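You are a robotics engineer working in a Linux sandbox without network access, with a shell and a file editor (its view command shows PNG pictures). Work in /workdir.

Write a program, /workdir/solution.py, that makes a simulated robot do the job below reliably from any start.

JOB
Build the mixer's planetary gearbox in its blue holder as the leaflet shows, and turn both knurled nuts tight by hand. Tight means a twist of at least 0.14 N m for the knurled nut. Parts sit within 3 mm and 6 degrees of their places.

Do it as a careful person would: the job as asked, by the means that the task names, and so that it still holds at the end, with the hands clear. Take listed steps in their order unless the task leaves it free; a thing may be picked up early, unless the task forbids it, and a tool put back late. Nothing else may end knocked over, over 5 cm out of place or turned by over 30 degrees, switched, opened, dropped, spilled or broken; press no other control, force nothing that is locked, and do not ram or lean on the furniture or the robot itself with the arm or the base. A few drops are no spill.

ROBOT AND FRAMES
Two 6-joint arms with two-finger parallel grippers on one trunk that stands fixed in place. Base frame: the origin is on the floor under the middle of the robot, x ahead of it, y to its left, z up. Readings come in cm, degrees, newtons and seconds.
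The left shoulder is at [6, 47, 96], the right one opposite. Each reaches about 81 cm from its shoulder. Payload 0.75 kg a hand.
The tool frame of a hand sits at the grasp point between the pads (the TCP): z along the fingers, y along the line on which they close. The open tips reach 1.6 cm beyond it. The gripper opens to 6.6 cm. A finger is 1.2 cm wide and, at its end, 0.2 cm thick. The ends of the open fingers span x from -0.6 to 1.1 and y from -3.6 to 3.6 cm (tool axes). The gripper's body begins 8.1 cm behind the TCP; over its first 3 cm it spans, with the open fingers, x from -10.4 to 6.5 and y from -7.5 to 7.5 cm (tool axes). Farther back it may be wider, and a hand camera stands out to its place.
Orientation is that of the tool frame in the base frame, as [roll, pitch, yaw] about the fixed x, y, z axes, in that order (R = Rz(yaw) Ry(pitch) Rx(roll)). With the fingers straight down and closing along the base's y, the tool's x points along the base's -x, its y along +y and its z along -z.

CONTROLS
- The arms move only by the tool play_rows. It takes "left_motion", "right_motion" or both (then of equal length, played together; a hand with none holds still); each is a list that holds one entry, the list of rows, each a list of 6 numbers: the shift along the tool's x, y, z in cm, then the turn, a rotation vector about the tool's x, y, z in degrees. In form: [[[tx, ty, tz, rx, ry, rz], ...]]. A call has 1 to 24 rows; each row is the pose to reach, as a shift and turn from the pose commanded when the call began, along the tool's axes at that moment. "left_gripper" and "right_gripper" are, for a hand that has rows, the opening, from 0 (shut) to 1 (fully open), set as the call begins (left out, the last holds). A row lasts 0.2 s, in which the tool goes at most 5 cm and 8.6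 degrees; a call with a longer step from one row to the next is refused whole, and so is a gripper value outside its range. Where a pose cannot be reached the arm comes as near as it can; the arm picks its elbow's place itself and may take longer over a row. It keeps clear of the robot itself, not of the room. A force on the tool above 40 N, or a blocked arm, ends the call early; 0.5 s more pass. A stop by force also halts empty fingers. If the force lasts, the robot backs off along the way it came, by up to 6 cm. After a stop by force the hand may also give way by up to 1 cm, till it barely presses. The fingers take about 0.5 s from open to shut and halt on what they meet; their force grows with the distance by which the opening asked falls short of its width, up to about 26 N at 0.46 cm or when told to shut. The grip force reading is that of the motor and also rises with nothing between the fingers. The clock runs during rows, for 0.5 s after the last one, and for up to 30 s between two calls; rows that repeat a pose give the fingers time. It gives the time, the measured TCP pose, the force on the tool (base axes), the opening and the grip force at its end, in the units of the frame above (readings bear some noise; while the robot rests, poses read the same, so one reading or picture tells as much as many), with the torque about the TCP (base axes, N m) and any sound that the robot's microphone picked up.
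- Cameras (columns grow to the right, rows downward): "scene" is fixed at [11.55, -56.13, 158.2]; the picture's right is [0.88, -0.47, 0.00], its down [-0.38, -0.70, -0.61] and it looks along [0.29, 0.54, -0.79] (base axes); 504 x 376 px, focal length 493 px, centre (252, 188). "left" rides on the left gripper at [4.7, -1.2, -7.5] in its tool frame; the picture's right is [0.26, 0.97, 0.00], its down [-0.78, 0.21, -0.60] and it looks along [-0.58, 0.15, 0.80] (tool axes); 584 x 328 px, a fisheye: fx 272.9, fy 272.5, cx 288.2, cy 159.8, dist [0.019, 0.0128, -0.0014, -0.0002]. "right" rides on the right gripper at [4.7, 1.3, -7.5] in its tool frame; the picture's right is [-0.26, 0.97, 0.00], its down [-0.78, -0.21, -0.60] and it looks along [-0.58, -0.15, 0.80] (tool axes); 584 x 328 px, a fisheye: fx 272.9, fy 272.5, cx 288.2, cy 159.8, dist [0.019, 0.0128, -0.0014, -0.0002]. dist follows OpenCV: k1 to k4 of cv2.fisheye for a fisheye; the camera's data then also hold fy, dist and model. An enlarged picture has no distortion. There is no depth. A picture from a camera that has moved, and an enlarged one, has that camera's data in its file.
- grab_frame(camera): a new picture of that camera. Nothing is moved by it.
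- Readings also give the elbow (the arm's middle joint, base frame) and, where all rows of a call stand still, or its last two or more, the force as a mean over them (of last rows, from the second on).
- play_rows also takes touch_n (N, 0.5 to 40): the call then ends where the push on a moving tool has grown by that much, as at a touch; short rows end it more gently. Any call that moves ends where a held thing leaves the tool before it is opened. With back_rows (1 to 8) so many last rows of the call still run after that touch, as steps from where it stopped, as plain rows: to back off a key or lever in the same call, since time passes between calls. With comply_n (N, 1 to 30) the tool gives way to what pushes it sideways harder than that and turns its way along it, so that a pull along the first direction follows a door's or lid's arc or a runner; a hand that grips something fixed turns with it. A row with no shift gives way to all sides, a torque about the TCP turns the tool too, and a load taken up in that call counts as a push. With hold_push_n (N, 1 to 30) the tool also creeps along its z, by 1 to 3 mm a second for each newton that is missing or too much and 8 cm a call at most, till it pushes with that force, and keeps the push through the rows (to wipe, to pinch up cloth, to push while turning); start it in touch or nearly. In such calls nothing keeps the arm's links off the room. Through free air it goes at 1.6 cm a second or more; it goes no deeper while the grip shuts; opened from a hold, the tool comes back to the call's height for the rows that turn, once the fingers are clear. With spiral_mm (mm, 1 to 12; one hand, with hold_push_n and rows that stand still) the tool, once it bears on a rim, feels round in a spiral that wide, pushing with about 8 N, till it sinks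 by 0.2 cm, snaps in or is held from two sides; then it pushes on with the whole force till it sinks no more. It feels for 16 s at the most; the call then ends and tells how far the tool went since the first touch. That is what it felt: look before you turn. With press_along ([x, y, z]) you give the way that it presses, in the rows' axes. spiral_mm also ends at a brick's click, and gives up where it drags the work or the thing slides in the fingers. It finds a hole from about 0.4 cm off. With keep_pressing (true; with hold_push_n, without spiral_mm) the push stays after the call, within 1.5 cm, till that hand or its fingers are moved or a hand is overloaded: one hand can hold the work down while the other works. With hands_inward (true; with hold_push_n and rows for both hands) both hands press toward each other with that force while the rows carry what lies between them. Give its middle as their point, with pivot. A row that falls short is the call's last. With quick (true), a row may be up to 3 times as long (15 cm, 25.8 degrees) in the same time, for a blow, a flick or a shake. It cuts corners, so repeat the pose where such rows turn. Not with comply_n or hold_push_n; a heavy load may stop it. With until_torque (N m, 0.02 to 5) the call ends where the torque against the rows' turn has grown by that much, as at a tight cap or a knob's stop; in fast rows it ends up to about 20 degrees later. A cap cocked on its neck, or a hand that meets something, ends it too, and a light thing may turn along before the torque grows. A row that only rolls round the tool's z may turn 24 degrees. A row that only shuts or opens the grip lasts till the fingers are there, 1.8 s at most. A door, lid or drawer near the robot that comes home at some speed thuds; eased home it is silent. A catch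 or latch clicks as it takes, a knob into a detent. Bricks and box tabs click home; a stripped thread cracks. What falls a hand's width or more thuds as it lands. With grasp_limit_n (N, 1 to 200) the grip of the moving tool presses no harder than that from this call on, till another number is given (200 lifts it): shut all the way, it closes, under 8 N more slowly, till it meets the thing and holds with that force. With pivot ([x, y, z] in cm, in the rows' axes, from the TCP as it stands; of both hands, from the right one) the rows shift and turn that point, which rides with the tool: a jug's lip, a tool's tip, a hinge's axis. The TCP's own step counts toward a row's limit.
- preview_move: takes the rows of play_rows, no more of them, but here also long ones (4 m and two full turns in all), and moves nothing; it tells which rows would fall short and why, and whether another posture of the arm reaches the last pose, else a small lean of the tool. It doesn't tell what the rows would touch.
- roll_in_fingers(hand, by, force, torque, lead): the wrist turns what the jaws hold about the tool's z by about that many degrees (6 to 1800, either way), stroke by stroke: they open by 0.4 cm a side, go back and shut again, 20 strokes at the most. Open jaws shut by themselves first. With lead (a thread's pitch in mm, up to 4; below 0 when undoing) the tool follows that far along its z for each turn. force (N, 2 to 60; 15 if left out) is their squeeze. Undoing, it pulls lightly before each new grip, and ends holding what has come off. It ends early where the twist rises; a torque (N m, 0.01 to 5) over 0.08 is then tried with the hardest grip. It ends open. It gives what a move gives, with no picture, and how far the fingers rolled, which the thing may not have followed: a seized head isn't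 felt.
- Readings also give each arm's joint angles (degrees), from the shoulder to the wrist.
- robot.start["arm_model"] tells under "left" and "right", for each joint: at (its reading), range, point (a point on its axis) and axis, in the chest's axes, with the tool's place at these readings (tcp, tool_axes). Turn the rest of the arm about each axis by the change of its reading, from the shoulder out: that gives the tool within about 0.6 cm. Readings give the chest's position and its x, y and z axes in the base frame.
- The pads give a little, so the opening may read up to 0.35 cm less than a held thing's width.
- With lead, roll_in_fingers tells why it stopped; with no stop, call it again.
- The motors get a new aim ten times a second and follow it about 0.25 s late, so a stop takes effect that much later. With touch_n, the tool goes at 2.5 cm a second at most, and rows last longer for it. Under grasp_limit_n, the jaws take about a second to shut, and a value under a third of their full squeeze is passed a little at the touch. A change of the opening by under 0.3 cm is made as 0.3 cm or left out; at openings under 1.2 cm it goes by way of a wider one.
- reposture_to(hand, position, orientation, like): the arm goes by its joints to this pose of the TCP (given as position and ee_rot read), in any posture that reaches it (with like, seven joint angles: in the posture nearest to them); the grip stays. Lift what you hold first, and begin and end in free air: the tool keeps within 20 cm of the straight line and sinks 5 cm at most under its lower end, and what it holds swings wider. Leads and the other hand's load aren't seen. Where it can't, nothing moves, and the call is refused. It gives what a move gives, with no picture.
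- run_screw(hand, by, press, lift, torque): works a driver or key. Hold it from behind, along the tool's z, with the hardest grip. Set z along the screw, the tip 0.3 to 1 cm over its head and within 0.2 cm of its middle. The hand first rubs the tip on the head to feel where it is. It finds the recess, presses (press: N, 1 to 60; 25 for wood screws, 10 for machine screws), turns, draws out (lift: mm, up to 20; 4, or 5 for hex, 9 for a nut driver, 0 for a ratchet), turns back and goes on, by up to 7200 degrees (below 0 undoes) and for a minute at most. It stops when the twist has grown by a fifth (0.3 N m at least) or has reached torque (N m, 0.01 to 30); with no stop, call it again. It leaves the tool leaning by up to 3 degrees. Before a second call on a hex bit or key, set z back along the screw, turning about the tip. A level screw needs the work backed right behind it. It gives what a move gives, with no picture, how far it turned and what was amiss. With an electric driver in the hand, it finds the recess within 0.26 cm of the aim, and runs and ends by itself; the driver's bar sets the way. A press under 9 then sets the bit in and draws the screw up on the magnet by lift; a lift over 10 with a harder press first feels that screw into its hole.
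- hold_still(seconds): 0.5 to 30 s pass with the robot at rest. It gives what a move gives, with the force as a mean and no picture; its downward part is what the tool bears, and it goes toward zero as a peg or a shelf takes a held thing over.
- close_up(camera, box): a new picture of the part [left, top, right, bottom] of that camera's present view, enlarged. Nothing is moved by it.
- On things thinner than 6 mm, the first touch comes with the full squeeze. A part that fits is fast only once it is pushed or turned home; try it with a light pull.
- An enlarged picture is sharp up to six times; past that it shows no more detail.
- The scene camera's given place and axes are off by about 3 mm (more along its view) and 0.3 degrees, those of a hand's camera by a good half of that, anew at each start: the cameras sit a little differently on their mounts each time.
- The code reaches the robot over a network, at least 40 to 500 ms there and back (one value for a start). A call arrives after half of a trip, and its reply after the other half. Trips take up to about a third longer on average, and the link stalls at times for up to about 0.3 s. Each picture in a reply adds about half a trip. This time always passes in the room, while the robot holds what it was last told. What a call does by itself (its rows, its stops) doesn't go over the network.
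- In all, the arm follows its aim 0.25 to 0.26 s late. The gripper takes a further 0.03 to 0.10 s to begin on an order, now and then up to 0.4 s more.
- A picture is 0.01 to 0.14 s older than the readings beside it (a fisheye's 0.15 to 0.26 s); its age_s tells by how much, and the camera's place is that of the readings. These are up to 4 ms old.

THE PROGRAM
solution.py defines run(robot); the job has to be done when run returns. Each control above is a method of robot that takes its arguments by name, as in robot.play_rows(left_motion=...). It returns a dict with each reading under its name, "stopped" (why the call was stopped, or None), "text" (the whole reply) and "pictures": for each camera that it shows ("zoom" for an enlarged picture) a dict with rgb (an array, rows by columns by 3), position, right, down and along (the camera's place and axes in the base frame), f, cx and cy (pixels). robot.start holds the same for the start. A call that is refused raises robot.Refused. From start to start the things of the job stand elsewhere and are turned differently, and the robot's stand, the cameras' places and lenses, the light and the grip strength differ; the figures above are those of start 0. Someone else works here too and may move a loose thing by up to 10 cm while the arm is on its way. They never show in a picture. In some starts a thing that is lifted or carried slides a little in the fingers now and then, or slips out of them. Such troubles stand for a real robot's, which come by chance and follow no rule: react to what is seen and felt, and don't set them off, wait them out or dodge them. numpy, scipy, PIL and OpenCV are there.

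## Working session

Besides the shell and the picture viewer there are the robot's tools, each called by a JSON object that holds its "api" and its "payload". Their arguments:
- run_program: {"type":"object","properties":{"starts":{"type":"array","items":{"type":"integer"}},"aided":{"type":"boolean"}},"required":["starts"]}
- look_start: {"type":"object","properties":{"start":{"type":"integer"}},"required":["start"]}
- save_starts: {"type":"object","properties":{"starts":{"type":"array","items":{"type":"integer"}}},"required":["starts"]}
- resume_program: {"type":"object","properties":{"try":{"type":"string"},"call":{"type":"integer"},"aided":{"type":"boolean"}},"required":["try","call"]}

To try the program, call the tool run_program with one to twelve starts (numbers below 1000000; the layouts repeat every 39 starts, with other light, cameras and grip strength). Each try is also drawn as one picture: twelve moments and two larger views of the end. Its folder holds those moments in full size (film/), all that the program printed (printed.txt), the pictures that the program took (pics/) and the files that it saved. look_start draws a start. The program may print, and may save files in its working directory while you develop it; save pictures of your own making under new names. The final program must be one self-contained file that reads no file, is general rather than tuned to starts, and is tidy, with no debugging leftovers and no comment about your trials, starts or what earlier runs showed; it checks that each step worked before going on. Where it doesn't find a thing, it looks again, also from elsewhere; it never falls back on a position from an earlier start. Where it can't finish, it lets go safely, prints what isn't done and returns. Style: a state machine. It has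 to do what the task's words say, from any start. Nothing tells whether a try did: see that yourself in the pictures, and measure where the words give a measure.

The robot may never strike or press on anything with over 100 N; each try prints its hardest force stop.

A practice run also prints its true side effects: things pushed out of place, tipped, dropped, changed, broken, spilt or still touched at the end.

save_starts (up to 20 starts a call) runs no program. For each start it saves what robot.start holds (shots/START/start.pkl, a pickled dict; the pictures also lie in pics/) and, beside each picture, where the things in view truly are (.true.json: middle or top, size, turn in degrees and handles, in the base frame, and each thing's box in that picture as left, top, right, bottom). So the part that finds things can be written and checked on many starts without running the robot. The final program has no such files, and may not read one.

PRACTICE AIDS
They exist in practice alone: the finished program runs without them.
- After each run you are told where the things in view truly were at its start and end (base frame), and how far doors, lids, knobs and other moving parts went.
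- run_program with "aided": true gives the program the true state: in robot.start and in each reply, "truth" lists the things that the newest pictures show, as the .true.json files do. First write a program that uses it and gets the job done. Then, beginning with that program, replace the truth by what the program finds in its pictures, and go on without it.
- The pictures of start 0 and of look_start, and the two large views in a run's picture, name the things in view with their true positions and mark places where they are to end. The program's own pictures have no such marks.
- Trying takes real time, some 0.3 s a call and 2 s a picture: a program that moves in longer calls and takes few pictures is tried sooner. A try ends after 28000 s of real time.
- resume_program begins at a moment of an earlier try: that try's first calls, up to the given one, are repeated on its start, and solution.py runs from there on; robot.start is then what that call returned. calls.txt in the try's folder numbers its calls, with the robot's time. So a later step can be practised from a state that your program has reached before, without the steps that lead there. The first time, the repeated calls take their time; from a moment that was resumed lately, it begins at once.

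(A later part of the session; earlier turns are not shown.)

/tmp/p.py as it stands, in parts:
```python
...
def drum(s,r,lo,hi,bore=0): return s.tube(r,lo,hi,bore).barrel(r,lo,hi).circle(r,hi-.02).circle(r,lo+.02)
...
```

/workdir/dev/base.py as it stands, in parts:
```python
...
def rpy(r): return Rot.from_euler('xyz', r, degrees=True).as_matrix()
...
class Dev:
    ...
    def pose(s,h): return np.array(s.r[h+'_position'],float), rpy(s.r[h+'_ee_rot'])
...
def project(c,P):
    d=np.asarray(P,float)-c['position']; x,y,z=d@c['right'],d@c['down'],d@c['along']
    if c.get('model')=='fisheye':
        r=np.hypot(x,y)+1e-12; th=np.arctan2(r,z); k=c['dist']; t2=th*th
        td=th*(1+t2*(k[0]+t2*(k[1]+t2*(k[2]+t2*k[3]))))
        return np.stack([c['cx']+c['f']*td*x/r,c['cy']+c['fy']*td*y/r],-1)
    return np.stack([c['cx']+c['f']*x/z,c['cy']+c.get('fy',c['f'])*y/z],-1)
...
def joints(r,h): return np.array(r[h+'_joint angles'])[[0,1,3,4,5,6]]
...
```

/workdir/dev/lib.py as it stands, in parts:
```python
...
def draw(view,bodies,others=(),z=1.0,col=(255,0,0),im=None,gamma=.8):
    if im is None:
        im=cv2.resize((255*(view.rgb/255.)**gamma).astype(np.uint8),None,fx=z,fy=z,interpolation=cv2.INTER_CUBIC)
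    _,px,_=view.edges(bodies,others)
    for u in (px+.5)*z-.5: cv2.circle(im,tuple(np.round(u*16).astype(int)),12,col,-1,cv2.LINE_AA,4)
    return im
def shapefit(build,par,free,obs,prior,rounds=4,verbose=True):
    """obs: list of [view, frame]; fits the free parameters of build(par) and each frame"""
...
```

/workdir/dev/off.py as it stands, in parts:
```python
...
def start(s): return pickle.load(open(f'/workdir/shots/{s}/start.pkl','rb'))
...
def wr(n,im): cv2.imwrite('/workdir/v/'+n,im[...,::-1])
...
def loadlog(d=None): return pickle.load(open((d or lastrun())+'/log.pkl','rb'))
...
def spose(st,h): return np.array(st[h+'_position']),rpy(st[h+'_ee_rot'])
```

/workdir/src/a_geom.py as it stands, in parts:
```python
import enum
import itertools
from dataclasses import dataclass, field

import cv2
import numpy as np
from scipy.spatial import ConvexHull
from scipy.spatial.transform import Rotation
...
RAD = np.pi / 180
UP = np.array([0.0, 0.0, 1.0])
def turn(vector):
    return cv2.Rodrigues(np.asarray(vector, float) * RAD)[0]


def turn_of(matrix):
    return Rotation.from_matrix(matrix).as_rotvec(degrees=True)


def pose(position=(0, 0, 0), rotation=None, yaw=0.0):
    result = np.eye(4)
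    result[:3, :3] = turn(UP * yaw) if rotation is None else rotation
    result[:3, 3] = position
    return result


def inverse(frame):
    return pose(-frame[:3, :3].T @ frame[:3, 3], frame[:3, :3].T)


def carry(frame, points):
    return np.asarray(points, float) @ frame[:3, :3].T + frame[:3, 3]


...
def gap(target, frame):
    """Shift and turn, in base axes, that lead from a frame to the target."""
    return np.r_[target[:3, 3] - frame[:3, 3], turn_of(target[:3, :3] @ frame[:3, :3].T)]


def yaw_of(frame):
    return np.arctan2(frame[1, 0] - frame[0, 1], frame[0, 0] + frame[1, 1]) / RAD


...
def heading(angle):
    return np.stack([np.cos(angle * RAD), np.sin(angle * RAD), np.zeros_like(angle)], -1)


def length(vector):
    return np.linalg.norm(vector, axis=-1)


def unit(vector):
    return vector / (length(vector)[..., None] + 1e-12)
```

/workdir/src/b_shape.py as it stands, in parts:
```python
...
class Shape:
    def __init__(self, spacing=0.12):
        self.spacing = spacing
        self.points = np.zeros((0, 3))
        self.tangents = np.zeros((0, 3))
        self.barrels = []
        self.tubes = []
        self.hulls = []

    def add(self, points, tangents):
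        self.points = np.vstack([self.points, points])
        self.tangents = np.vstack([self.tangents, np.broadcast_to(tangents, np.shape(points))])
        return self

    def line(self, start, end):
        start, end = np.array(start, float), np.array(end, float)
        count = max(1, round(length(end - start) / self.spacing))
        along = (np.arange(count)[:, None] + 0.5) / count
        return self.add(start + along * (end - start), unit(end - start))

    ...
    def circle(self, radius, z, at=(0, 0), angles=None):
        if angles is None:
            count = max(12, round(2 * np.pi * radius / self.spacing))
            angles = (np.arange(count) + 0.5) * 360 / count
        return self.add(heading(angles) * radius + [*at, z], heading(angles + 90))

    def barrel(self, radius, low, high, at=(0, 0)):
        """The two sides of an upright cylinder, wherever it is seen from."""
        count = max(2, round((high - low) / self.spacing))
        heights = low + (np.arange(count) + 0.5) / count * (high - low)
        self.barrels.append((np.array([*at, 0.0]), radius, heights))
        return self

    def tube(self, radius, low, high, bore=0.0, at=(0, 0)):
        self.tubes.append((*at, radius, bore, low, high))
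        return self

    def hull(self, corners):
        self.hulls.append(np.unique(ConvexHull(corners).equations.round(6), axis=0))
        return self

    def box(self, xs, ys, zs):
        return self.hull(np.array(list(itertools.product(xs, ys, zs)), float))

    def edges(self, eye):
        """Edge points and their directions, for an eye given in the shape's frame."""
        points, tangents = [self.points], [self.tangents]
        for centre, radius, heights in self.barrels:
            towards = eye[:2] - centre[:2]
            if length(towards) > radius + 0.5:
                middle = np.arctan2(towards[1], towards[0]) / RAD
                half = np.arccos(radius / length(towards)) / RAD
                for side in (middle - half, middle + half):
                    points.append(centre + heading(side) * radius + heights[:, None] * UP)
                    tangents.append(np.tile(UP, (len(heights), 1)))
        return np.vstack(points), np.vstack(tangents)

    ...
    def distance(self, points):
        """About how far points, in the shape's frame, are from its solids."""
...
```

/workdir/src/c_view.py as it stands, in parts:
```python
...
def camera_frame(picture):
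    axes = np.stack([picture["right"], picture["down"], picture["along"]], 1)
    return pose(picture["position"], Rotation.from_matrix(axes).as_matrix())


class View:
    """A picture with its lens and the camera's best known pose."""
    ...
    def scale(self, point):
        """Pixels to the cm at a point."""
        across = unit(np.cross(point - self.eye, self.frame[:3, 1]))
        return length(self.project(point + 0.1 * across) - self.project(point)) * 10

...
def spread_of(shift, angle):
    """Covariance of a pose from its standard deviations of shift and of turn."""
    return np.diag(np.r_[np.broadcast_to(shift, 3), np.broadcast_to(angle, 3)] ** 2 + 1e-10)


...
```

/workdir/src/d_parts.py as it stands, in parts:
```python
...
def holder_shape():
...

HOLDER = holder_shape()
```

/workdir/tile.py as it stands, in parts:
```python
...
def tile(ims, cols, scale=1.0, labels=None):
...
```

View /workdir/v/a.png

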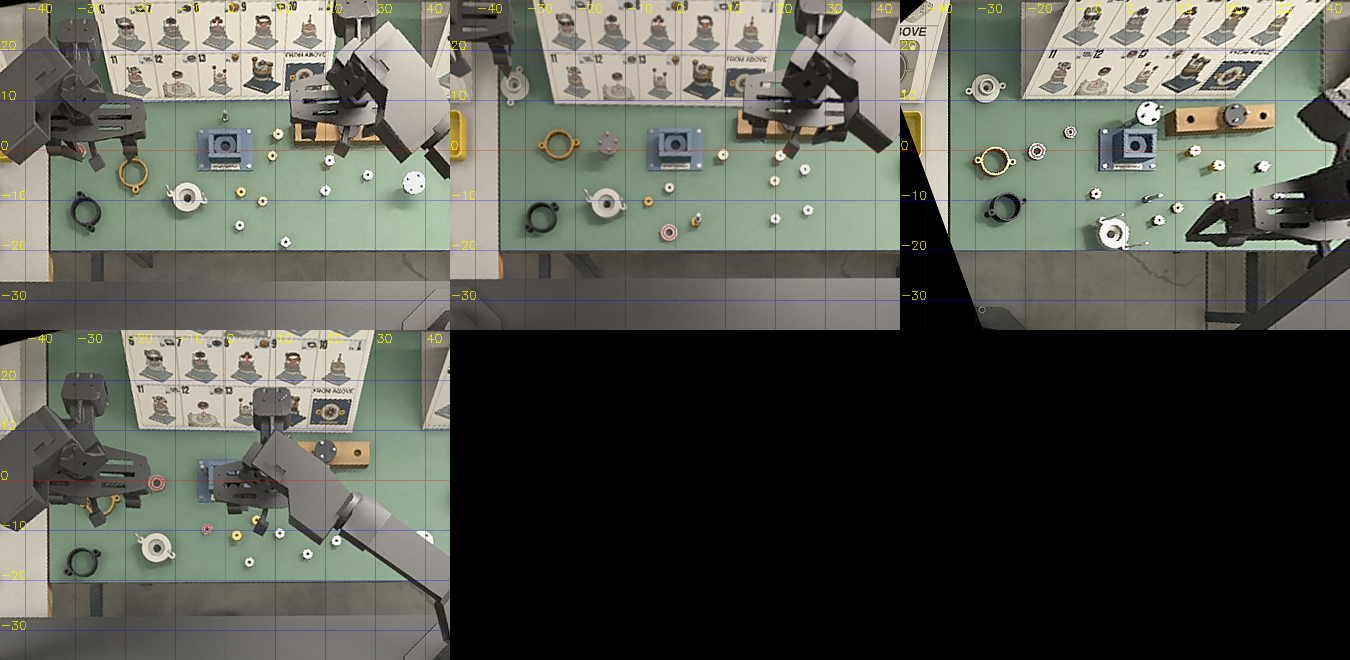

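```bash
cd /workdir; cat > /tmp/t.py <<'E'
exec(open('/workdir/dev/lib.py').read())
HH=pickle.load(open('/tmp/HH.pkl','rb'))
ims=[]
for s in (1,12,7,19,13,5):
    v=View(start(s)['pictures']['scene']); im=(255*(v.rgb/255.)**.6).astype(np.uint8).copy()
    def ln(a,b,c):
        P=np.linspace(a,b,30); u=v.project(P); ok=((P-v.eye)@v.frame[:3,2])>5
        cv2.polylines(im,[np.round(u[ok]).astype(np.int32)],False,c,1)
    ln([17,-55,86],[17,55,86],(255,0,0)); ln([18,-55,80],[18,55,80],(0,255,0))
    H=HH[s]
    for y in (-23,23): ln(H+[10,y,0],H+[10+28*np.sin(.35),y,28*np.cos(.35)],(0,0,255))
    ims.append(im)
wr('a.png',tile(ims,3))
E
python3 /tmp/t.py
```

```text
(no output)
```

View /workdir/v/a.png

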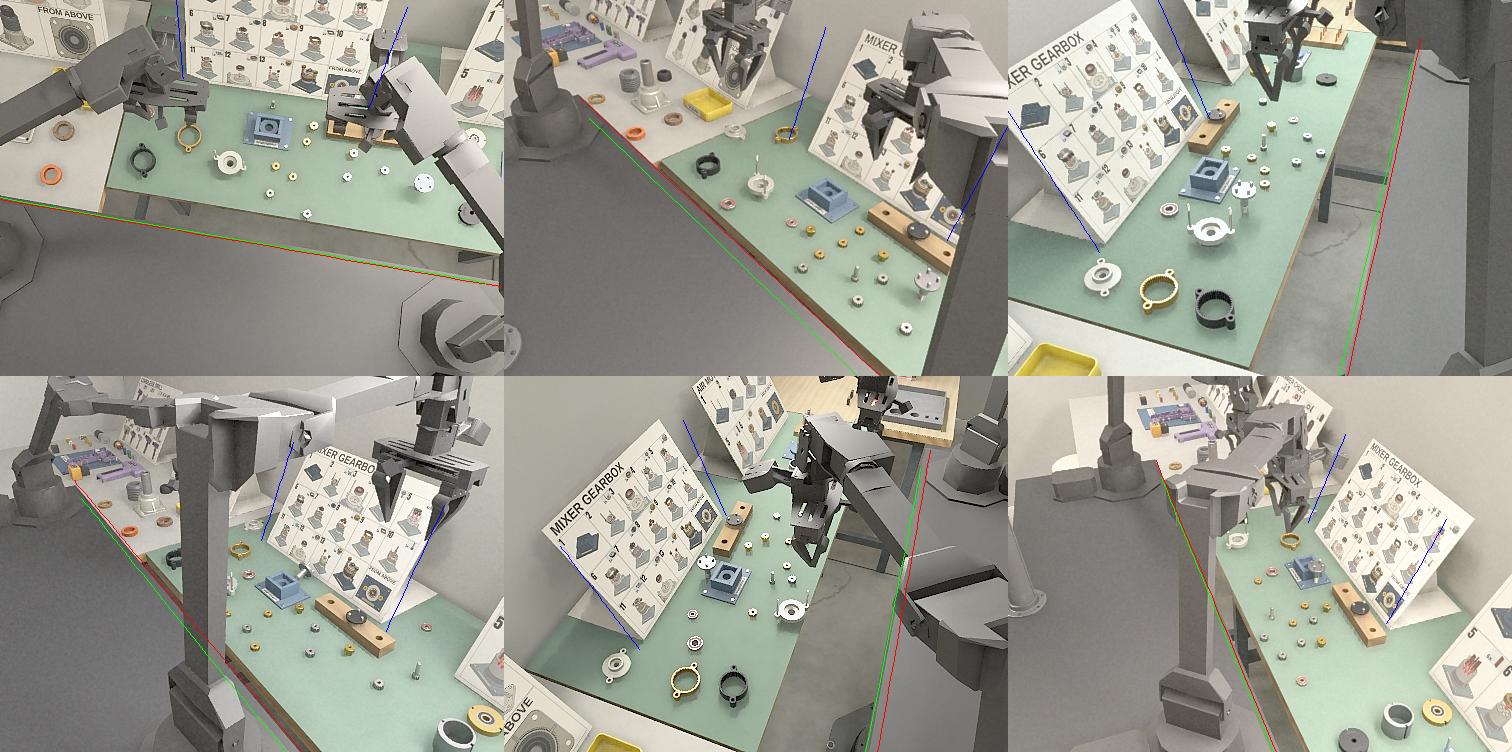

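```bash
cd /workdir; cat > /tmp/t.py <<'E'
exec(open('/workdir/dev/lib.py').read())
def finger(p,side,half):
    def ring(z,x0,x1,yi,yo): return [(x0,side*(half+yi),z),(x1,side*(half+yi),z),(x1,side*(half+yo),z),(x0,side*(half+yo),z)]
    return np.array(ring(1.6,p['a0'],p['a1'],0,p['t0'])),np.array(ring(-3,p['b0'],p['b1'],p['i1'],p['t1']))
def hand(p,half=3.3):
    s=Shape(.08)
    for k in(-1,1):
        a,b=finger(p,k,half); s.hull(np.vstack([a,b]))
        for i in range(4): s.line(a[i],b[i]); s.line(a[i],a[i-1])
    return s
p=dict(a0=-.35,a1=.85,t0=.2,b0=-2.05,b1=1.86,i1=.38,t1=2.1)
ims=[]
for s,h in ((1,'right'),(3,'left'),(7,'right'),(10,'left')):
    S=start(s); v=View(S['pictures'][h]); T=pose(S[h+'_position'],rpy(S[h+'_ee_rot']))
    print(np.round((inverse(T)@v.frame)[:3,3],3),S[h+'_opening'])
    im=draw(v,[(hand(p,S[h+'_opening']/2),T)],z=3,gamma=.6); ims.append(im[150:850,150:1650])
wr('a.png',tile(ims[:2],1))
E
python3 /tmp/t.py
```

```text
[ 4.722  1.311 -7.705] 6.61
[ 4.7   -1.236 -7.512] 6.61
[ 4.735  1.179 -7.678] 6.6
[ 4.695 -1.243 -7.479] 6.6
```

View /workdir/v/a.png

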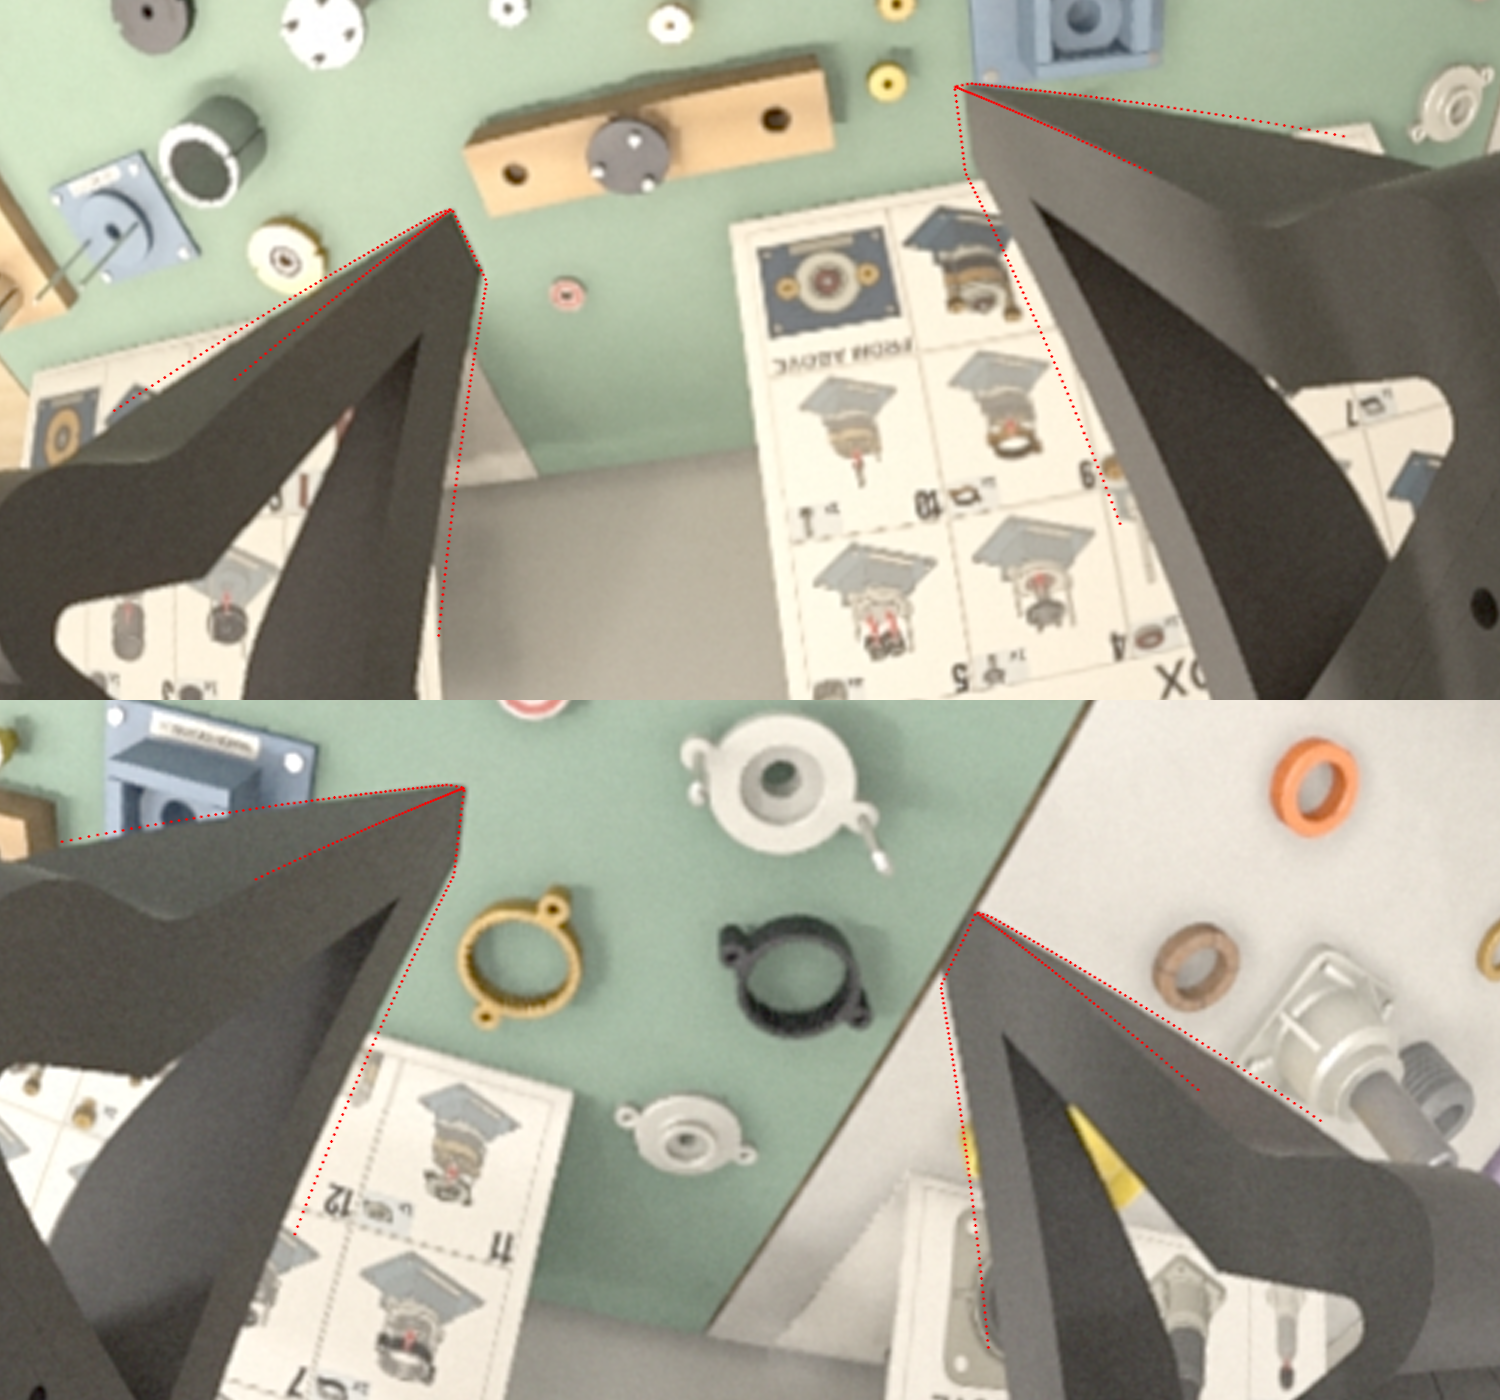

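```bash
cd /workdir; cat > /tmp/t.py <<'E'
exec(open('/workdir/dev/lib.py').read())
def finger(p,side,half):
    def ring(z,x0,x1,yi,yo): return [(x0,side*(half+yi),z),(x1,side*(half+yi),z),(x1,side*(half+yo),z),(x0,side*(half+yo),z)]
    return np.array(ring(1.6,p['a0'],p['a1'],p['i0'],p['t0'])),np.array(ring(-1,p['b0'],p['b1'],p['i1'],p['t1']))
def hand(p,half=3.3):
    s=Shape(.08)
    for k in(-1,1):
        a,b=finger(p,k,half); s.hull(np.vstack([a,b]))
        for i in (0,2): s.line(a[i],b[i])
        s.line(a[0],a[1]).line(a[1],a[2])
    return s
p=dict(a0=-.35,a1=.85,i0=0,t0=.2,b0=-1.31,b1=1.42,i1=.21,t1=1.27)
obs=[];T0=[]
for s in range(20):
  for h in ('left','right'):
    S=start(s); v=View(S['pictures'][h]); T=pose(S[h+'_position'],rpy(S[h+'_ee_rot']))
    v.frame=inverse(T)@v.frame; obs.append([v,np.eye(4)])
for it in range(3):
    for o in obs: o[1]=np.eye(4)
    p=shapefit(hand,p,['a0','t0','b0','b1','t1','i1'],obs,spread_of(.15,.01),4)
for k,h in enumerate(('left','right')):
    G=np.array([o[0].eye for o in obs[k::2]]); d=np.array([o[1][:3,3] for o in obs[k::2]])
    print(h,'given',G.mean(0),G.std(0),'shift',d.mean(0),d.std(0),'true',(G-d).mean(0),(G-d).std(0))
    print(np.round(d[:8],2))
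    A=np.array([turn_of(o[0].frame[:3,:3]@obs[k][0].frame[:3,:3].T) for o in obs[k::2]]); print(A.std(0),np.std([o[0].focal[0] for o in obs[k::2]]))
E
python3 /tmp/t.py
```

```text
a0=-0.258 t0=0.177 b0=-1.337 b1=1.305 t1=1.524 i1=0.331 match 0.70
a0=-0.146 t0=0.180 b0=-1.050 b1=1.349 t1=1.375 i1=0.241 match 0.85
a0=-0.144 t0=0.177 b0=-1.044 b1=1.354 t1=1.357 i1=0.239 match 0.82
left given [ 4.709 -1.248 -7.513] [0.016 0.02  0.017] shift [ 0.022 -0.042  0.032] [0.088 0.143 0.204] true [ 4.687 -1.206 -7.545] [0.086 0.134 0.205]
[[-0.05 -0.26 -0.01]
 [ 0.13  0.11  0.29]
 [ 0.1  -0.   -0.28]
 [-0.04 -0.01  0.14]
 [-0.06 -0.06  0.11]
 [-0.12  0.01  0.19]
 [-0.03  0.05 -0.01]
 [-0.01  0.18  0.41]]
[0.052 0.078 0.049] 5.684341886080802e-14
right given [ 4.699  1.238 -7.688] [0.049 0.059 0.027] shift [-0.013 -0.035 -0.101] [0.102 0.098 0.243] true [ 4.713  1.272 -7.588] [0.103 0.091 0.241]
[[-0.04 -0.03 -0.12]
 [ 0.03  0.07 -0.14]
 [-0.11 -0.04 -0.19]
 [-0.1  -0.07 -0.09]
 [-0.13  0.07 -0.12]
 [ 0.21 -0.01 -0.44]
 [ 0.03  0.1  -0.21]
 [-0.12 -0.02 -0.28]]
[0.055 0.058 0.057] 5.684341886080802e-14
```

```bash
cd /workdir; ls runs/010_start1/pics | head -5; head -c 600 runs/010_start1/calls.txt; echo; f=$(ls runs/010_start1/pics/*zoom.json | head -1); cat $f | tr -d ' \n' | head -c 600; echo; du -sh runs/010_start1/* ; df -h /workdir | tail -1; python3 - <<'E'
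import pickle
D=pickle.load(open('/workdir/runs/010_start1/log.pkl','rb'))
for l in D['log']:
    if l['r']['stopped'] or l['tag'] in('touch','push'): print(l['tag'],repr(l['r']['stopped']),[x for x in l['r']['text'].split('\n') if not x.startswith(('left_','right_','chest','time_s'))])
print(l['r'].keys()); print(D['start'].keys())
E
```

```text
000_left.json
000_left.png
000_right.json
000_right.png
000_scene.json
1 4.4 s play_rows
2 5.3 s reposture_to
3 9.8 s play_rows
4 13.1 s play_rows
5 14.1 s play_rows
6 14.8 s play_rows
7 15.6 s play_rows
8 16.4 s play_rows
9 17.1 s play_rows
10 17.9 s play_rows
11 18.6 s play_rows
12 19.4 s play_rows
13 20.2 s play_rows
14 21.7 s hold_still
15 23.3 s hold_still
16 24.8 s hold_still
17 26.4 s hold_still
18 27.1 s play_rows
19 27.9 s play_rows
20 28.7 s play_rows
21 29.4 s play_rows
22 32.0 s play_rows
23 34.8 s play_rows
24 37.3 s play_rows
25 39.9 s play_rows
26 42.4 s play_rows
27 45.0 s play_rows
28 45.8 s play_rows
29 46.5 s play_rows
30 47.3 s play_rows
31 48
{"position":[37.38,-42.84,94.63],"right":[0.2521,-0.95,-0.184],"down":[-0.9381,-0.2866,0.1946],"along":[-0.2376,0.1236,-0.9635],"f":961.6,"cx":293.6,"cy":510.9,"age_s":0.211}
8.0K	runs/010_start1/calls.txt
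2.6M	runs/010_start1/film
1.4M	runs/010_start1/film.png
57M	runs/010_start1/log.pkl
24M	runs/010_start1/pics
12K	runs/010_start1/printed.txt
12K	runs/010_start1/solution.py
/dev/vda        252G  1.9G   80G   3% /
press 'stopped in row 1 (right hand): the force on the tool passed its limit at 46 N (the readings are from after the stop); the commanded pose is now the measured one' ["right joints allow a turn about the tool's z of: [350.0, 0.0]", 'stops so far: 1, the hardest at 46 N', 'stopped in row 1 (right hand): the force on the tool passed its limit at 46 N (the readings are from after the stop); the commanded pose is now the measured one']
press 'stopped in row 1 (right hand): the force on the tool passed its limit at 45 N (the readings are from after the stop); the commanded pose is now the measured one' ["right joints allow a turn about the tool's z of: [350.0, 0.0]", 'stops so far: 2, the hardest at 46 N', 'stopped in row 1 (right hand): the force on the tool passed its limit at 45 N (the readings are from after the stop); the commanded pose is now the measured one']
press 'stopped in row 1 (right hand): the force on the tool passed its limit at 45 N (the readings are from after the stop); the commanded pose is now the measured one' ["right joints allow a turn about the tool's z of: [350.0, 0.0]", 'stops so far: 3, the hardest at 46 N', 'stopped in row 1 (right hand): the force on the tool passed its limit at 45 N (the readings are from after the stop); the commanded pose is now the measured one']
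touch None ["right joints allow a turn about the tool's z of: [350.0, 0.0]", 'stops so far: 3, the hardest at 46 N']
push None ["right joints allow a turn about the tool's z of: [350.0, 0.0]", 'stops so far: 3, the hardest at 46 N']
dict_keys(['stopped', 'text', '6.00 times; it has an f, cx and cy of its own', 'pictures'])
dict_keys(['stopped', 'text', 'time_s', 'left_position', 'left_ee_rot', 'left_wrist_force', 'left_wrist_torque', 'left_opening', 'left_finger_force', 'left_joint angles', 'left_elbow', 'right_position', 'right_ee_rot', 'right_wrist_force', 'right_wrist_torque', 'right_opening', 'right_finger_force', 'right_joint angles', 'right_elbow', 'chest position', 'chest axes', 'pictures', 'arm_model'])
```

```bash
cd /workdir; python3 - <<'E'
import re
s=open('src/a_geom.py').read()
s=s.replace('''def turn_of(matrix):
    return Rotation.from_matrix(matrix).as_rotvec(degrees=True)
''','''def turn_of(matrix):
    return Rotation.from_matrix(matrix).as_rotvec(degrees=True)


def about_y(angle):
    cos, sin = math.cos(angle * RAD), math.sin(angle * RAD)
    return np.array([[cos, 0, sin], [0, 1, 0], [-sin, 0, cos]])


def about_z(angle):
    cos, sin = math.cos(angle * RAD), math.sin(angle * RAD)
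    return np.array([[cos, -sin, 0], [sin, cos, 0], [0, 0, 1]])
''').replace("turn(UP * yaw) if","about_z(yaw) if").replace("import itertools\nfrom dataclasses import dataclass, field\n","import functools\nimport itertools\nimport math\nfrom dataclasses import dataclass, field\n").replace("from scipy.spatial import ConvexHull","from scipy.optimize import least_squares\nfrom scipy.spatial import ConvexHull")
s=s.replace('''def yaw_of(frame):''','''def between(start, end, share):
    step = gap(end, start) * share
    return pose(start[:3, 3] + step[:3], turn(step[3:]) @ start[:3, :3])


def yaw_of(frame):''')
open('src/a_geom.py','w').write(s)
s=open('src/b_shape.py').read()
s=s.replace("        self.hulls = []\n","        self.hulls = []\n        self.corners = []\n")
s=s.replace('''    def hull(self, corners):
''','''    def drum(self, radius, low, high, bore=0.0):
        self.tube(radius, low, high, bore).barrel(radius, low, high)
        return self.circle(radius, low).circle(radius, high)

    def pin(self, radius, low, high, at=(0, 0)):
        """An upright rod with a chamfered end."""
        self.tube(radius, low, high - 0.1, at=at).barrel(radius, low, high - 0.1, at)
        return self.circle(radius - 0.09, high, at).circle(radius, high - 0.1, at)

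    def teeth(self, count, tip, root, z):
        for angle in np.arange(count) * 360 / count:
            out, side = heading(angle), heading(angle + 90)
            self.add([out * tip + UP * z], side)
            for way in (-0.065, 0.065):
                self.add([out * (tip + root) / 2 + side * way + UP * z],
                         unit(out * (tip - root) - side * way))
        return self

    def hull(self, corners):
        self.corners.append(np.asarray(corners, float))
''')
s=s.replace('''    def edges(self, eye):''','''    @functools.cached_property
    def skin(self):
        """Points spread over its solids."""
        points = []
        for x, y, radius, bore, low, high in self.tubes:
            for out in np.arange(radius, bore, -0.5):
                count = int(out * 16) + 4
                rim = heading(np.arange(count) * 360 / count) * out + (x, y, 0)
                levels = np.linspace(high, low, int((high - low) / 0.4) + 2)
                points += [rim + UP * z for z in levels[:None if out == radius else 1]]
        for corners in self.corners:
            for start, end in itertools.combinations(corners, 2):
                points.append(np.linspace(start, end, int(length(end - start) / 0.5) + 2))
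        return np.unique(np.vstack(points).round(3), axis=0)

    def edges(self, eye):''')
open('src/b_shape.py','w').write(s)
s=open('src/d_parts.py').read()
s=s[:s.index("HOLDER = ")]+'''def add_ears(shape, low, high, holes=True):
    for side, at in zip((-1, 1), STUDS):
        angles = np.arange(-135.0, 136, 15) + 90 * side
        shape.tube(0.62, low, high, 0.28 * holes, at).barrel(0.62, low, high, at)
        shape.circle(0.62, low, at, angles).circle(0.62, high, at, angles)
        shape.box((-0.35, 0.35), (side * 2.7, side * 3.1), (low, high))
        if holes:
            shape.circle(0.37, high, at)
    return shape


def housing_shape():
    shape = add_ears(Shape().drum(2.8, 1.2, 2.32, 1.62), 1.2, 2.32, holes=False)
    shape.tube(1.7, 0, 1.42, 0.82).circle(1.7, 2.32).circle(1.62, 1.42).circle(0.82, 1.42)
    for at in STUDS:
        shape.pin(0.25, 2.32, 7.42, at)
    return shape


def ring_shape(height):
    return add_ears(Shape().drum(2.8, 0, height, 2.35), 0, height)


def cover_shape():
    shape = add_ears(Shape().drum(2.8, 0, 0.7, 0.55), 0, 0.7).drum(1.47, 0.7, 1.58, 1.12)
    return shape.circle(1.2, 1.58).circle(0.55, 0.88)


def carrier_shape(pins, low, high, top, foot):
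    shape = Shape(0.1).drum(2.15, low, high).tube(foot, 0, low).barrel(foot, 0.1, low)
    for at in pin_places(pins):
        shape.pin(0.29, high, top, at)
    return shape.circle(foot - 0.03, 0.1)


def pin_places(count):
    return heading(np.arange(count) * 360 / count)[:, :2] * 1.5


def bearing_shape(radius, height, bore, seal):
    shape = Shape(0.08).drum(radius, 0, height, bore).circle(bore + 0.02, height)
    return shape.circle(seal[0], height).circle(seal[1], height)


def planet_shape(height):
    shape = Shape(0.06).tube(0.85, 0, height, 0.3).teeth(18, 0.96, 0.78, height)
    shape.circle(0.38, height).barrel(0.97, 0, height)
    return shape.circle(0.97, 0, angles=np.arange(18) * 20.0)


def pinion_shape():
    shape = Shape(0.08).tube(0.55, 0, 1.0).teeth(12, 0.68, 0.48, 1.0).barrel(0.66, 0, 1.0)
    return shape.circle(0.66, 0, angles=np.arange(12) * 30.0).pin(0.39, 1.0, 3.8)


def nut_shape():
    shape = Shape(0.06).drum(1.0, 0.9, 1.9, 0.25).circle(0.31, 1.9)
    return shape.tube(0.59, 0, 0.9).barrel(0.59, 0, 0.9).circle(0.59, 0)


@dataclass(eq=False)
class Kind:
    name: str
    shape: Shape
    colour: str
    height: float
    width: float  # between the fingers
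    grip: float  # how low the fingertips come, above its bottom
    period: float  # the turn after which it looks the same, 0 for any
    eared: bool = False
    reversible: bool = False


STUDS = np.array([[0, -3.43], [0, 3.43]])
HOLDER = holder_shape()
HOUSING = Kind("housing", housing_shape(), "steel", 7.42, 5.6, 1.45, 180, eared=True)
LARGE_BEARING = Kind("large bearing", bearing_shape(1.6, 0.9, 0.76, (0.97, 1.42)), "red",
                     0.9, 3.2, 0.3, 0, reversible=True)
OUTPUT_CARRIER = Kind("output carrier", carrier_shape(4, 4.31, 4.85, 6.0, 0.73), "steel",
                      6.0, 4.3, 4.0, 90)
STEEL_PLANET = Kind("steel planet", planet_shape(1.2), "steel", 1.2, 1.8, 0.55, 20, reversible=True)
TALL_RING = Kind("tall black ring gear", ring_shape(2.0), "black", 2.0, 5.6, 0.7, 180, True, True)
BLACK_CARRIER = Kind("black planet carrier", carrier_shape(3, 1.36, 1.77, 2.6, 0.66), "black",
                     2.6, 4.3, 1.15, 120)
BRONZE_PLANET = Kind("bronze planet", planet_shape(0.9), "bronze", 0.9, 1.8, 0.3, 20, reversible=True)
SHORT_RING = Kind("short bronze ring gear", ring_shape(1.4), "bronze", 1.4, 5.6, 0.3, 180, True, True)
PINION = Kind("motor pinion", pinion_shape(), "steel", 3.8, 0.78, 1.9, 30)
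COVER = Kind("end cover", cover_shape(), "steel", 1.58, 5.6, 0.15, 180, eared=True)
SMALL_BEARING = Kind("small bearing", bearing_shape(1.1, 0.7, 0.4, (0.58, 0.985)), "red",
                     0.7, 2.2, 0.2, 0, reversible=True)
NUT = Kind("knurled nut", nut_shape(), "bronze", 1.9, 2.0, 0.85, 0)


# ----------------------------------------------------------------------------------------------
# The gripper, in the tool's frame.
# ----------------------------------------------------------------------------------------------

FULL_OPENING = 6.6
PINCH = np.array([0.3, 0, 1.15])
FINGER = [(1.6, -0.25, 0.85, 0, 0.2), (-1, -1.15, 1.38, 0.22, 1.35),
          (-4.5, -2.8, 2.0, 0.48, 2.9), (-8.1, -3.2, 2.9, 0.6, 3.6)]


@functools.lru_cache(maxsize=None)
def fingers(opening):
    """Both fingers, from their sections: height, least and most x, inner and outer y."""
    shape = Shape(0.08)
    for side in (-1, 1):
        sections = [np.array([(x, side * (opening / 2 + y), z) for x, y in
                              ((back, inner), (front, inner), (front, outer), (back, outer))])
                    for z, back, front, inner, outer in FINGER]
        for lower, upper in itertools.pairwise(sections):
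            shape.hull(np.vstack([lower, upper]))
        tip, above = sections[:2]
        shape.line(tip[0], tip[1]).line(tip[1], tip[2]).line(tip[0], above[0]).line(tip[2], above[2])
    return shape


def palm_shape():
    shape = Shape().box((-3.6, 3.6), (-7.5, 7.5), (-12, -8.1)).box((2, 6.7), (-3.6, 3.6), (-12, -6.9))
    shape.hull([(x, y, z) for y in (-2.4, 2.4)
                for x, z in ((-3, -8.1), (-10.5, -9.4), (-12, -12), (-9, -15), (-3, -15))])
    return shape.box((-4, 4), (-4, 4), (-24, -12))


PALM = palm_shape()
'''
open('src/d_parts.py','w').write(s)
E
cat > src/e_arm.py <<'E'
# ----------------------------------------------------------------------------------------------
# The arms.
# ----------------------------------------------------------------------------------------------

JOINTS = [0, 1, 3, 4, 5, 6]
SHOULDER = 1


class Trouble(Exception):
    """A step did not go as planned."""


class Chain:
    """The angles of an arm's six joints against the pose of its tool."""

    def __init__(self, model, chest):
        at = np.array(model["at"])[JOINTS]
        _, self.shoulder, elbow, _, wrist, _ = np.array(model["point"])[JOINTS] + chest
        self.limits = np.array(model["range"])[JOINTS].T
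        self.sense = np.sign(model["axis"][0][2])
        upper = elbow - self.shoulder
        self.upper, self.fore = length(upper), length(wrist - elbow)
        self.hand = length(model["tcp"] + chest - wrist)
        self.crook = math.atan2(upper @ heading(self.sense * at[0]), upper[2]) / RAD - at[1]

    def forward(self, angles):
        swing, shoulder, elbow, twist, bend, roll = angles
        base = about_z(self.sense * swing)
        fore = base @ about_y(shoulder + elbow)
        tool = fore @ about_z(self.sense * twist) @ about_y(bend) @ about_z(self.sense * roll)
        return pose(self.shoulder + self.upper * base @ about_y(shoulder + self.crook)[:, 2]
                    + self.fore * fore[:, 2] + self.hand * tool[:, 2], tool)

    def backward(self, tool):
        """The angles for a pose, with the elbow up and the wrist bent forward; None if too far."""
        x, y, z = tool[:3, 3] - self.hand * tool[:3, 2] - self.shoulder
        span = math.hypot(x, y, z)
        if not 10 < span < self.upper + self.fore:
            return None
        swing = math.atan2(y, x) / RAD
        elbow = math.acos((span ** 2 - self.upper ** 2 - self.fore ** 2) / (2 * self.upper * self.fore))
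        shoulder = math.atan2(math.hypot(x, y), z) - math.atan2(
            self.fore * math.sin(elbow), self.upper + self.fore * math.cos(elbow))
        wrist = (about_z(swing) @ about_y((shoulder + elbow) / RAD)).T @ tool[:3, :3]
        return np.array([self.sense * swing, shoulder / RAD - self.crook, elbow / RAD + self.crook,
                         self.sense * math.atan2(wrist[1, 2], wrist[0, 2]) / RAD,
                         math.acos(min(1.0, wrist[2, 2])) / RAD,
                         self.sense * math.atan2(wrist[2, 1], -wrist[2, 0]) / RAD])

    def nearest(self, tool, angles):
        """The angles for a pose that lies close to the one at the given angles."""
        for _ in range(4):
            rates = self.rates(angles)
            angles = angles + np.linalg.solve(rates.T @ rates + 1e-4 * np.eye(6),
                                              rates.T @ gap(tool, self.forward(angles)))
        return angles

    def rates(self, angles):
        here = self.forward(angles)
        return np.stack([gap(self.forward(angles + step), here) for step in np.eye(6) / 100], 1) * 100


class Arm:
    """One arm. Its motors lag behind their aim and the tool lies off their readings; poses given
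    to it and read from it are true ones, as well as the pictures have shown them."""

    def __init__(self, robot, name):
        self.robot, self.name = robot, name
        self.chain = Chain(robot.start["arm_model"][name], np.array(robot.start["chest position"]))
        self.note(robot.start)
        self.aim = self.chain.forward(self.angles)
        self.lens = View(robot.start["pictures"][name])
        self.given_mount = self.mount = inverse(self.aim) @ self.lens.frame
        self.offsets = np.zeros(6)
        self.correction = np.eye(4)
        self.lags = np.array([[-0.2, -1.8, -0.4, -0.3, -0.3, -0.5], [0.2, 0.2, 0.0, 0.3, 0.3, 0.5]])
        self.rising = np.ones(6, int)
        self.asked = FULL_OPENING

    def note(self, reply):
        rotation = Rotation.from_euler("xyz", reply[self.name + "_ee_rot"], degrees=True)
        self.angles = self.chain.nearest(pose(reply[self.name + "_position"], rotation.as_matrix()),
                                         np.array(reply[self.name + "_joint angles"])[JOINTS])
        self.opening = reply[self.name + "_opening"]
        self.force = np.array(reply[self.name + "_wrist_force"])
        self.torque = np.array(reply[self.name + "_wrist_torque"])

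    @property
    def tool(self):
        return self.tool_at(self.angles)

    def tool_at(self, angles):
        return self.correction @ self.chain.forward(angles + self.offsets)

    def angles_for(self, tool):
        angles = self.chain.backward(inverse(self.correction) @ tool)
        return None if angles is None else angles - self.offsets

    def strain(self, tool):
        """How awkward a pose is for the arm: 0 at ease, 1 or more where it must not be sent."""
        angles = self.angles_for(tool)
        if angles is None:
            return 9.0
        low, high = self.chain.limits
        room = np.minimum(angles - low, high - angles).min()
        return max(0.0, (12 - room) / 8, (50 - angles[2]) / 24, (30 - angles[4]) / 18,
                   (abs(angles[3]) - 100) / 40)

    def send(self, aims, **options):
        """Send the motors' aim through these poses. Returns why it was stopped, if it was."""
        for first in range(0, len(aims), 24):
            back = inverse(self.aim)
            rows = [[*(back @ aim)[:3, 3].tolist(), *turn_of((back @ aim)[:3, :3]).tolist()]
                    for aim in aims[first:first + 24]]
            reply = self.robot.play_rows(**{self.name + "_motion": [rows]}, **options)
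            self.note(reply)
            self.aim = aims[first + len(rows) - 1]
            if reply["stopped"]:
                self.aim = self.chain.forward(self.angles)
                return reply["stopped"]
        return None

    def follow(self, path, learn=0.5, **options):
        """Run the joints through these angles, leading each by its lag in the way that it goes."""
        aims, last, moved = [self.aim], self.angles, np.zeros(6, bool)
        for angles in path:
            moving = np.abs(angles - last) > 0.015
            self.rising = np.where(moving, angles > last, self.rising)
            moved |= moving
            for step in (last, angles):
                aim = self.chain.forward(step + self.lags[self.rising, np.arange(6)])
                way = gap(aim, aims[-1])
                if length(way[:3]) > 0.5 or step is angles:
                    count = int(max(length(way[:3]) / 4.8, length(way[3:]) / 8.3)) + 1
                    aims += [between(aims[-1], aim, (k + 1) / count) for k in range(count)]
                if not moving[SHOULDER]:
                    continue
            last = angles
        stopped = self.send(aims[1:], **options)
        if stopped:
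            raise Trouble(stopped)
        miss = np.clip(last - self.angles, -1, 1) * moved * learn
        self.lags[self.rising, np.arange(6)] += miss
        self.lags[1 - self.rising, np.arange(6)] += miss / 3

    def glide(self, path, pace=1.0, **options):
        """Follow a line of joint angles, easing in and out."""
        path = np.vstack([self.angles, path])
        tools = [self.chain.forward(angles) for angles in path]
        ways = np.array([gap(*pair) for pair in itertools.pairwise(tools)])
        marks = np.cumsum(np.r_[0, np.maximum(length(ways[:, :3]) / 3, length(ways[:, 3:]) / 7)])
        marks /= pace
        ease = min(marks[-1] / 2, 1.5)
        count = int(marks[-1] + 2 * ease) + 2
        speed = np.minimum(np.arange(count) + 0.7, np.arange(count)[::-1] + 0.3).clip(0, 2 * ease + 0.01)
        times = np.cumsum(speed) / speed.sum() * marks[-1]
        self.follow(np.stack([np.interp(times, marks, joint) for joint in path.T], 1), **options)

    def line(self, start, end):
        """Joint angles along the straight line between two poses."""
        way = gap(end, start)
        count = int(max(length(way[:3]), length(way[3:]) / 3)) + 1
        path = [self.angles_for(between(start, end, (k + 1) / count)) for k in range(count)]
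        if any(angles is None for angles in path):
            raise Trouble("out of reach")
        return path

    def slide(self, target, pace=0.6, **options):
        self.glide(self.line(self.tool, target), pace, **options)

    def miss(self, target, point):
        """Shift of a point of the tool, and turn, that are left to the target."""
        return np.r_[carry(target, point) - carry(self.tool, point), gap(target, self.tool)[3:]]

    def approach(self, target, point, learn=0.5):
        """One fine step. The shoulder has the most play, so it is not reversed for a trifle."""
        rates = self.chain.rates(self.angles + self.offsets)
        rates[:3] += np.cross(rates[3:].T * RAD, self.tool[:3, :3] @ point).T
        weights = np.array([50, 50, 25, 2, 2, 2])
        rates, miss = rates * weights[:, None], self.miss(target, point) * weights
        step = np.linalg.solve(rates.T @ rates + 0.3 * np.eye(6), rates.T @ miss)
        if -0.3 < step[SHOULDER] * (2 * self.rising[SHOULDER] - 1) < 0:
            rates[:, SHOULDER] = 0
            step = np.linalg.solve(rates.T @ rates + 0.3 * np.eye(6), rates.T @ miss)
        self.follow([self.angles + step * share for share in (0.7, 1)], learn)

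    def settle(self, target, point=PINCH, within=0.05):
        """Bring a point of the tool to where it lies in the target pose."""
        for _ in range(8):
            miss = self.miss(target, point)
            if length(miss[:2]) < within and abs(miss[2]) < 2 * within and length(miss[3:]) < 1.2:
                return True
            self.approach(target, point)
        return False

    def grip(self, opening, force=200):
        self.asked = float(np.clip(opening, 0, FULL_OPENING))
        return self.send([self.aim], grasp_limit_n=force,
                         **{self.name + "_gripper": self.asked / FULL_OPENING})

    def look(self, point, radius):
        """An enlarged picture of what lies round a point."""
        self.lens.frame = self.tool @ self.mount
        half = np.clip(radius * self.lens.scale(point), 49, self.lens.size[1] / 2)
        middle = np.clip(self.lens.project(point), half, self.lens.size - half)
        reply = self.robot.close_up(camera=self.name, box=[*(middle - half).tolist(),
                                                           *(middle + half).tolist()])
        return self.view_of(reply["pictures"]["zoom"])

    def look_wide(self):
        return self.view_of(self.robot.grab_frame(camera=self.name)["pictures"][self.name])

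    def view_of(self, picture):
        self.angles = self.chain.nearest(camera_frame(picture) @ inverse(self.given_mount), self.angles)
        view = View(picture, self.tool @ self.mount)
        view.blockers.append((fingers(round(self.opening, 1)), self.tool, 0.06))
        return view
E
cat > /tmp/t.py <<'E'
exec(open('/workdir/dev/lib.py').read())
import time
D=loadlog('runs/010_start1'); S=D['start']
for h in ('left','right'):
    C=Chain(S['arm_model'][h],np.array(S['chest position'])); print(C.upper,C.fore,C.hand,C.crook,C.shoulder)
    E=[]
    for l in D['log'][::3]:
        st=l['state']; T=pose(*spose(st,h)); q=joints(st,h)
        E.append(np.r_[gap(T,C.forward(q)),C.nearest(T,q)-q,gap(T,C.forward(C.backward(T)))])
    print(np.abs(E).max(0),np.mean(E,0)[:6])
t=time.time(); [C.backward(T) for _ in range(1000)]; print(time.time()-t)
print([len(k.shape.skin) for k in (HOUSING,TALL_RING,OUTPUT_CARRIER,STEEL_PLANET)],len(HOLDER.skin))
t=time.time(); [fingers(3.).distance(HOUSING.shape.skin) for _ in range(100)]; print((time.time()-t)*10)
E
python3 /tmp/t.py
```

```text
30.589385413898068 29.99905498511578 19.972776471988062 11.221192412642129 [ 6.   47.   96.01]
[0.045 0.046 0.071 0.11  0.12  0.124 0.078 0.082 0.153 0.24  0.181 0.226 0.    0.    0.    0.    0.    0.   ] [ 0.011 -0.013 -0.004 -0.037 -0.029  0.028]
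30.590129126893196 29.99670981957855 19.982344707265966 11.224612545272285 [  6.   -47.    96.01]
[0.058 0.044 0.069 0.152 0.144 0.175 0.135 0.102 0.113 0.331 0.171 0.323 0.    0.    0.    0.    0.    0.   ] [ 0.003  0.001 -0.016  0.007 -0.006 -0.028]
0.011343240737915039
[872, 674, 501, 77] 1667
0.3354835510253906
```

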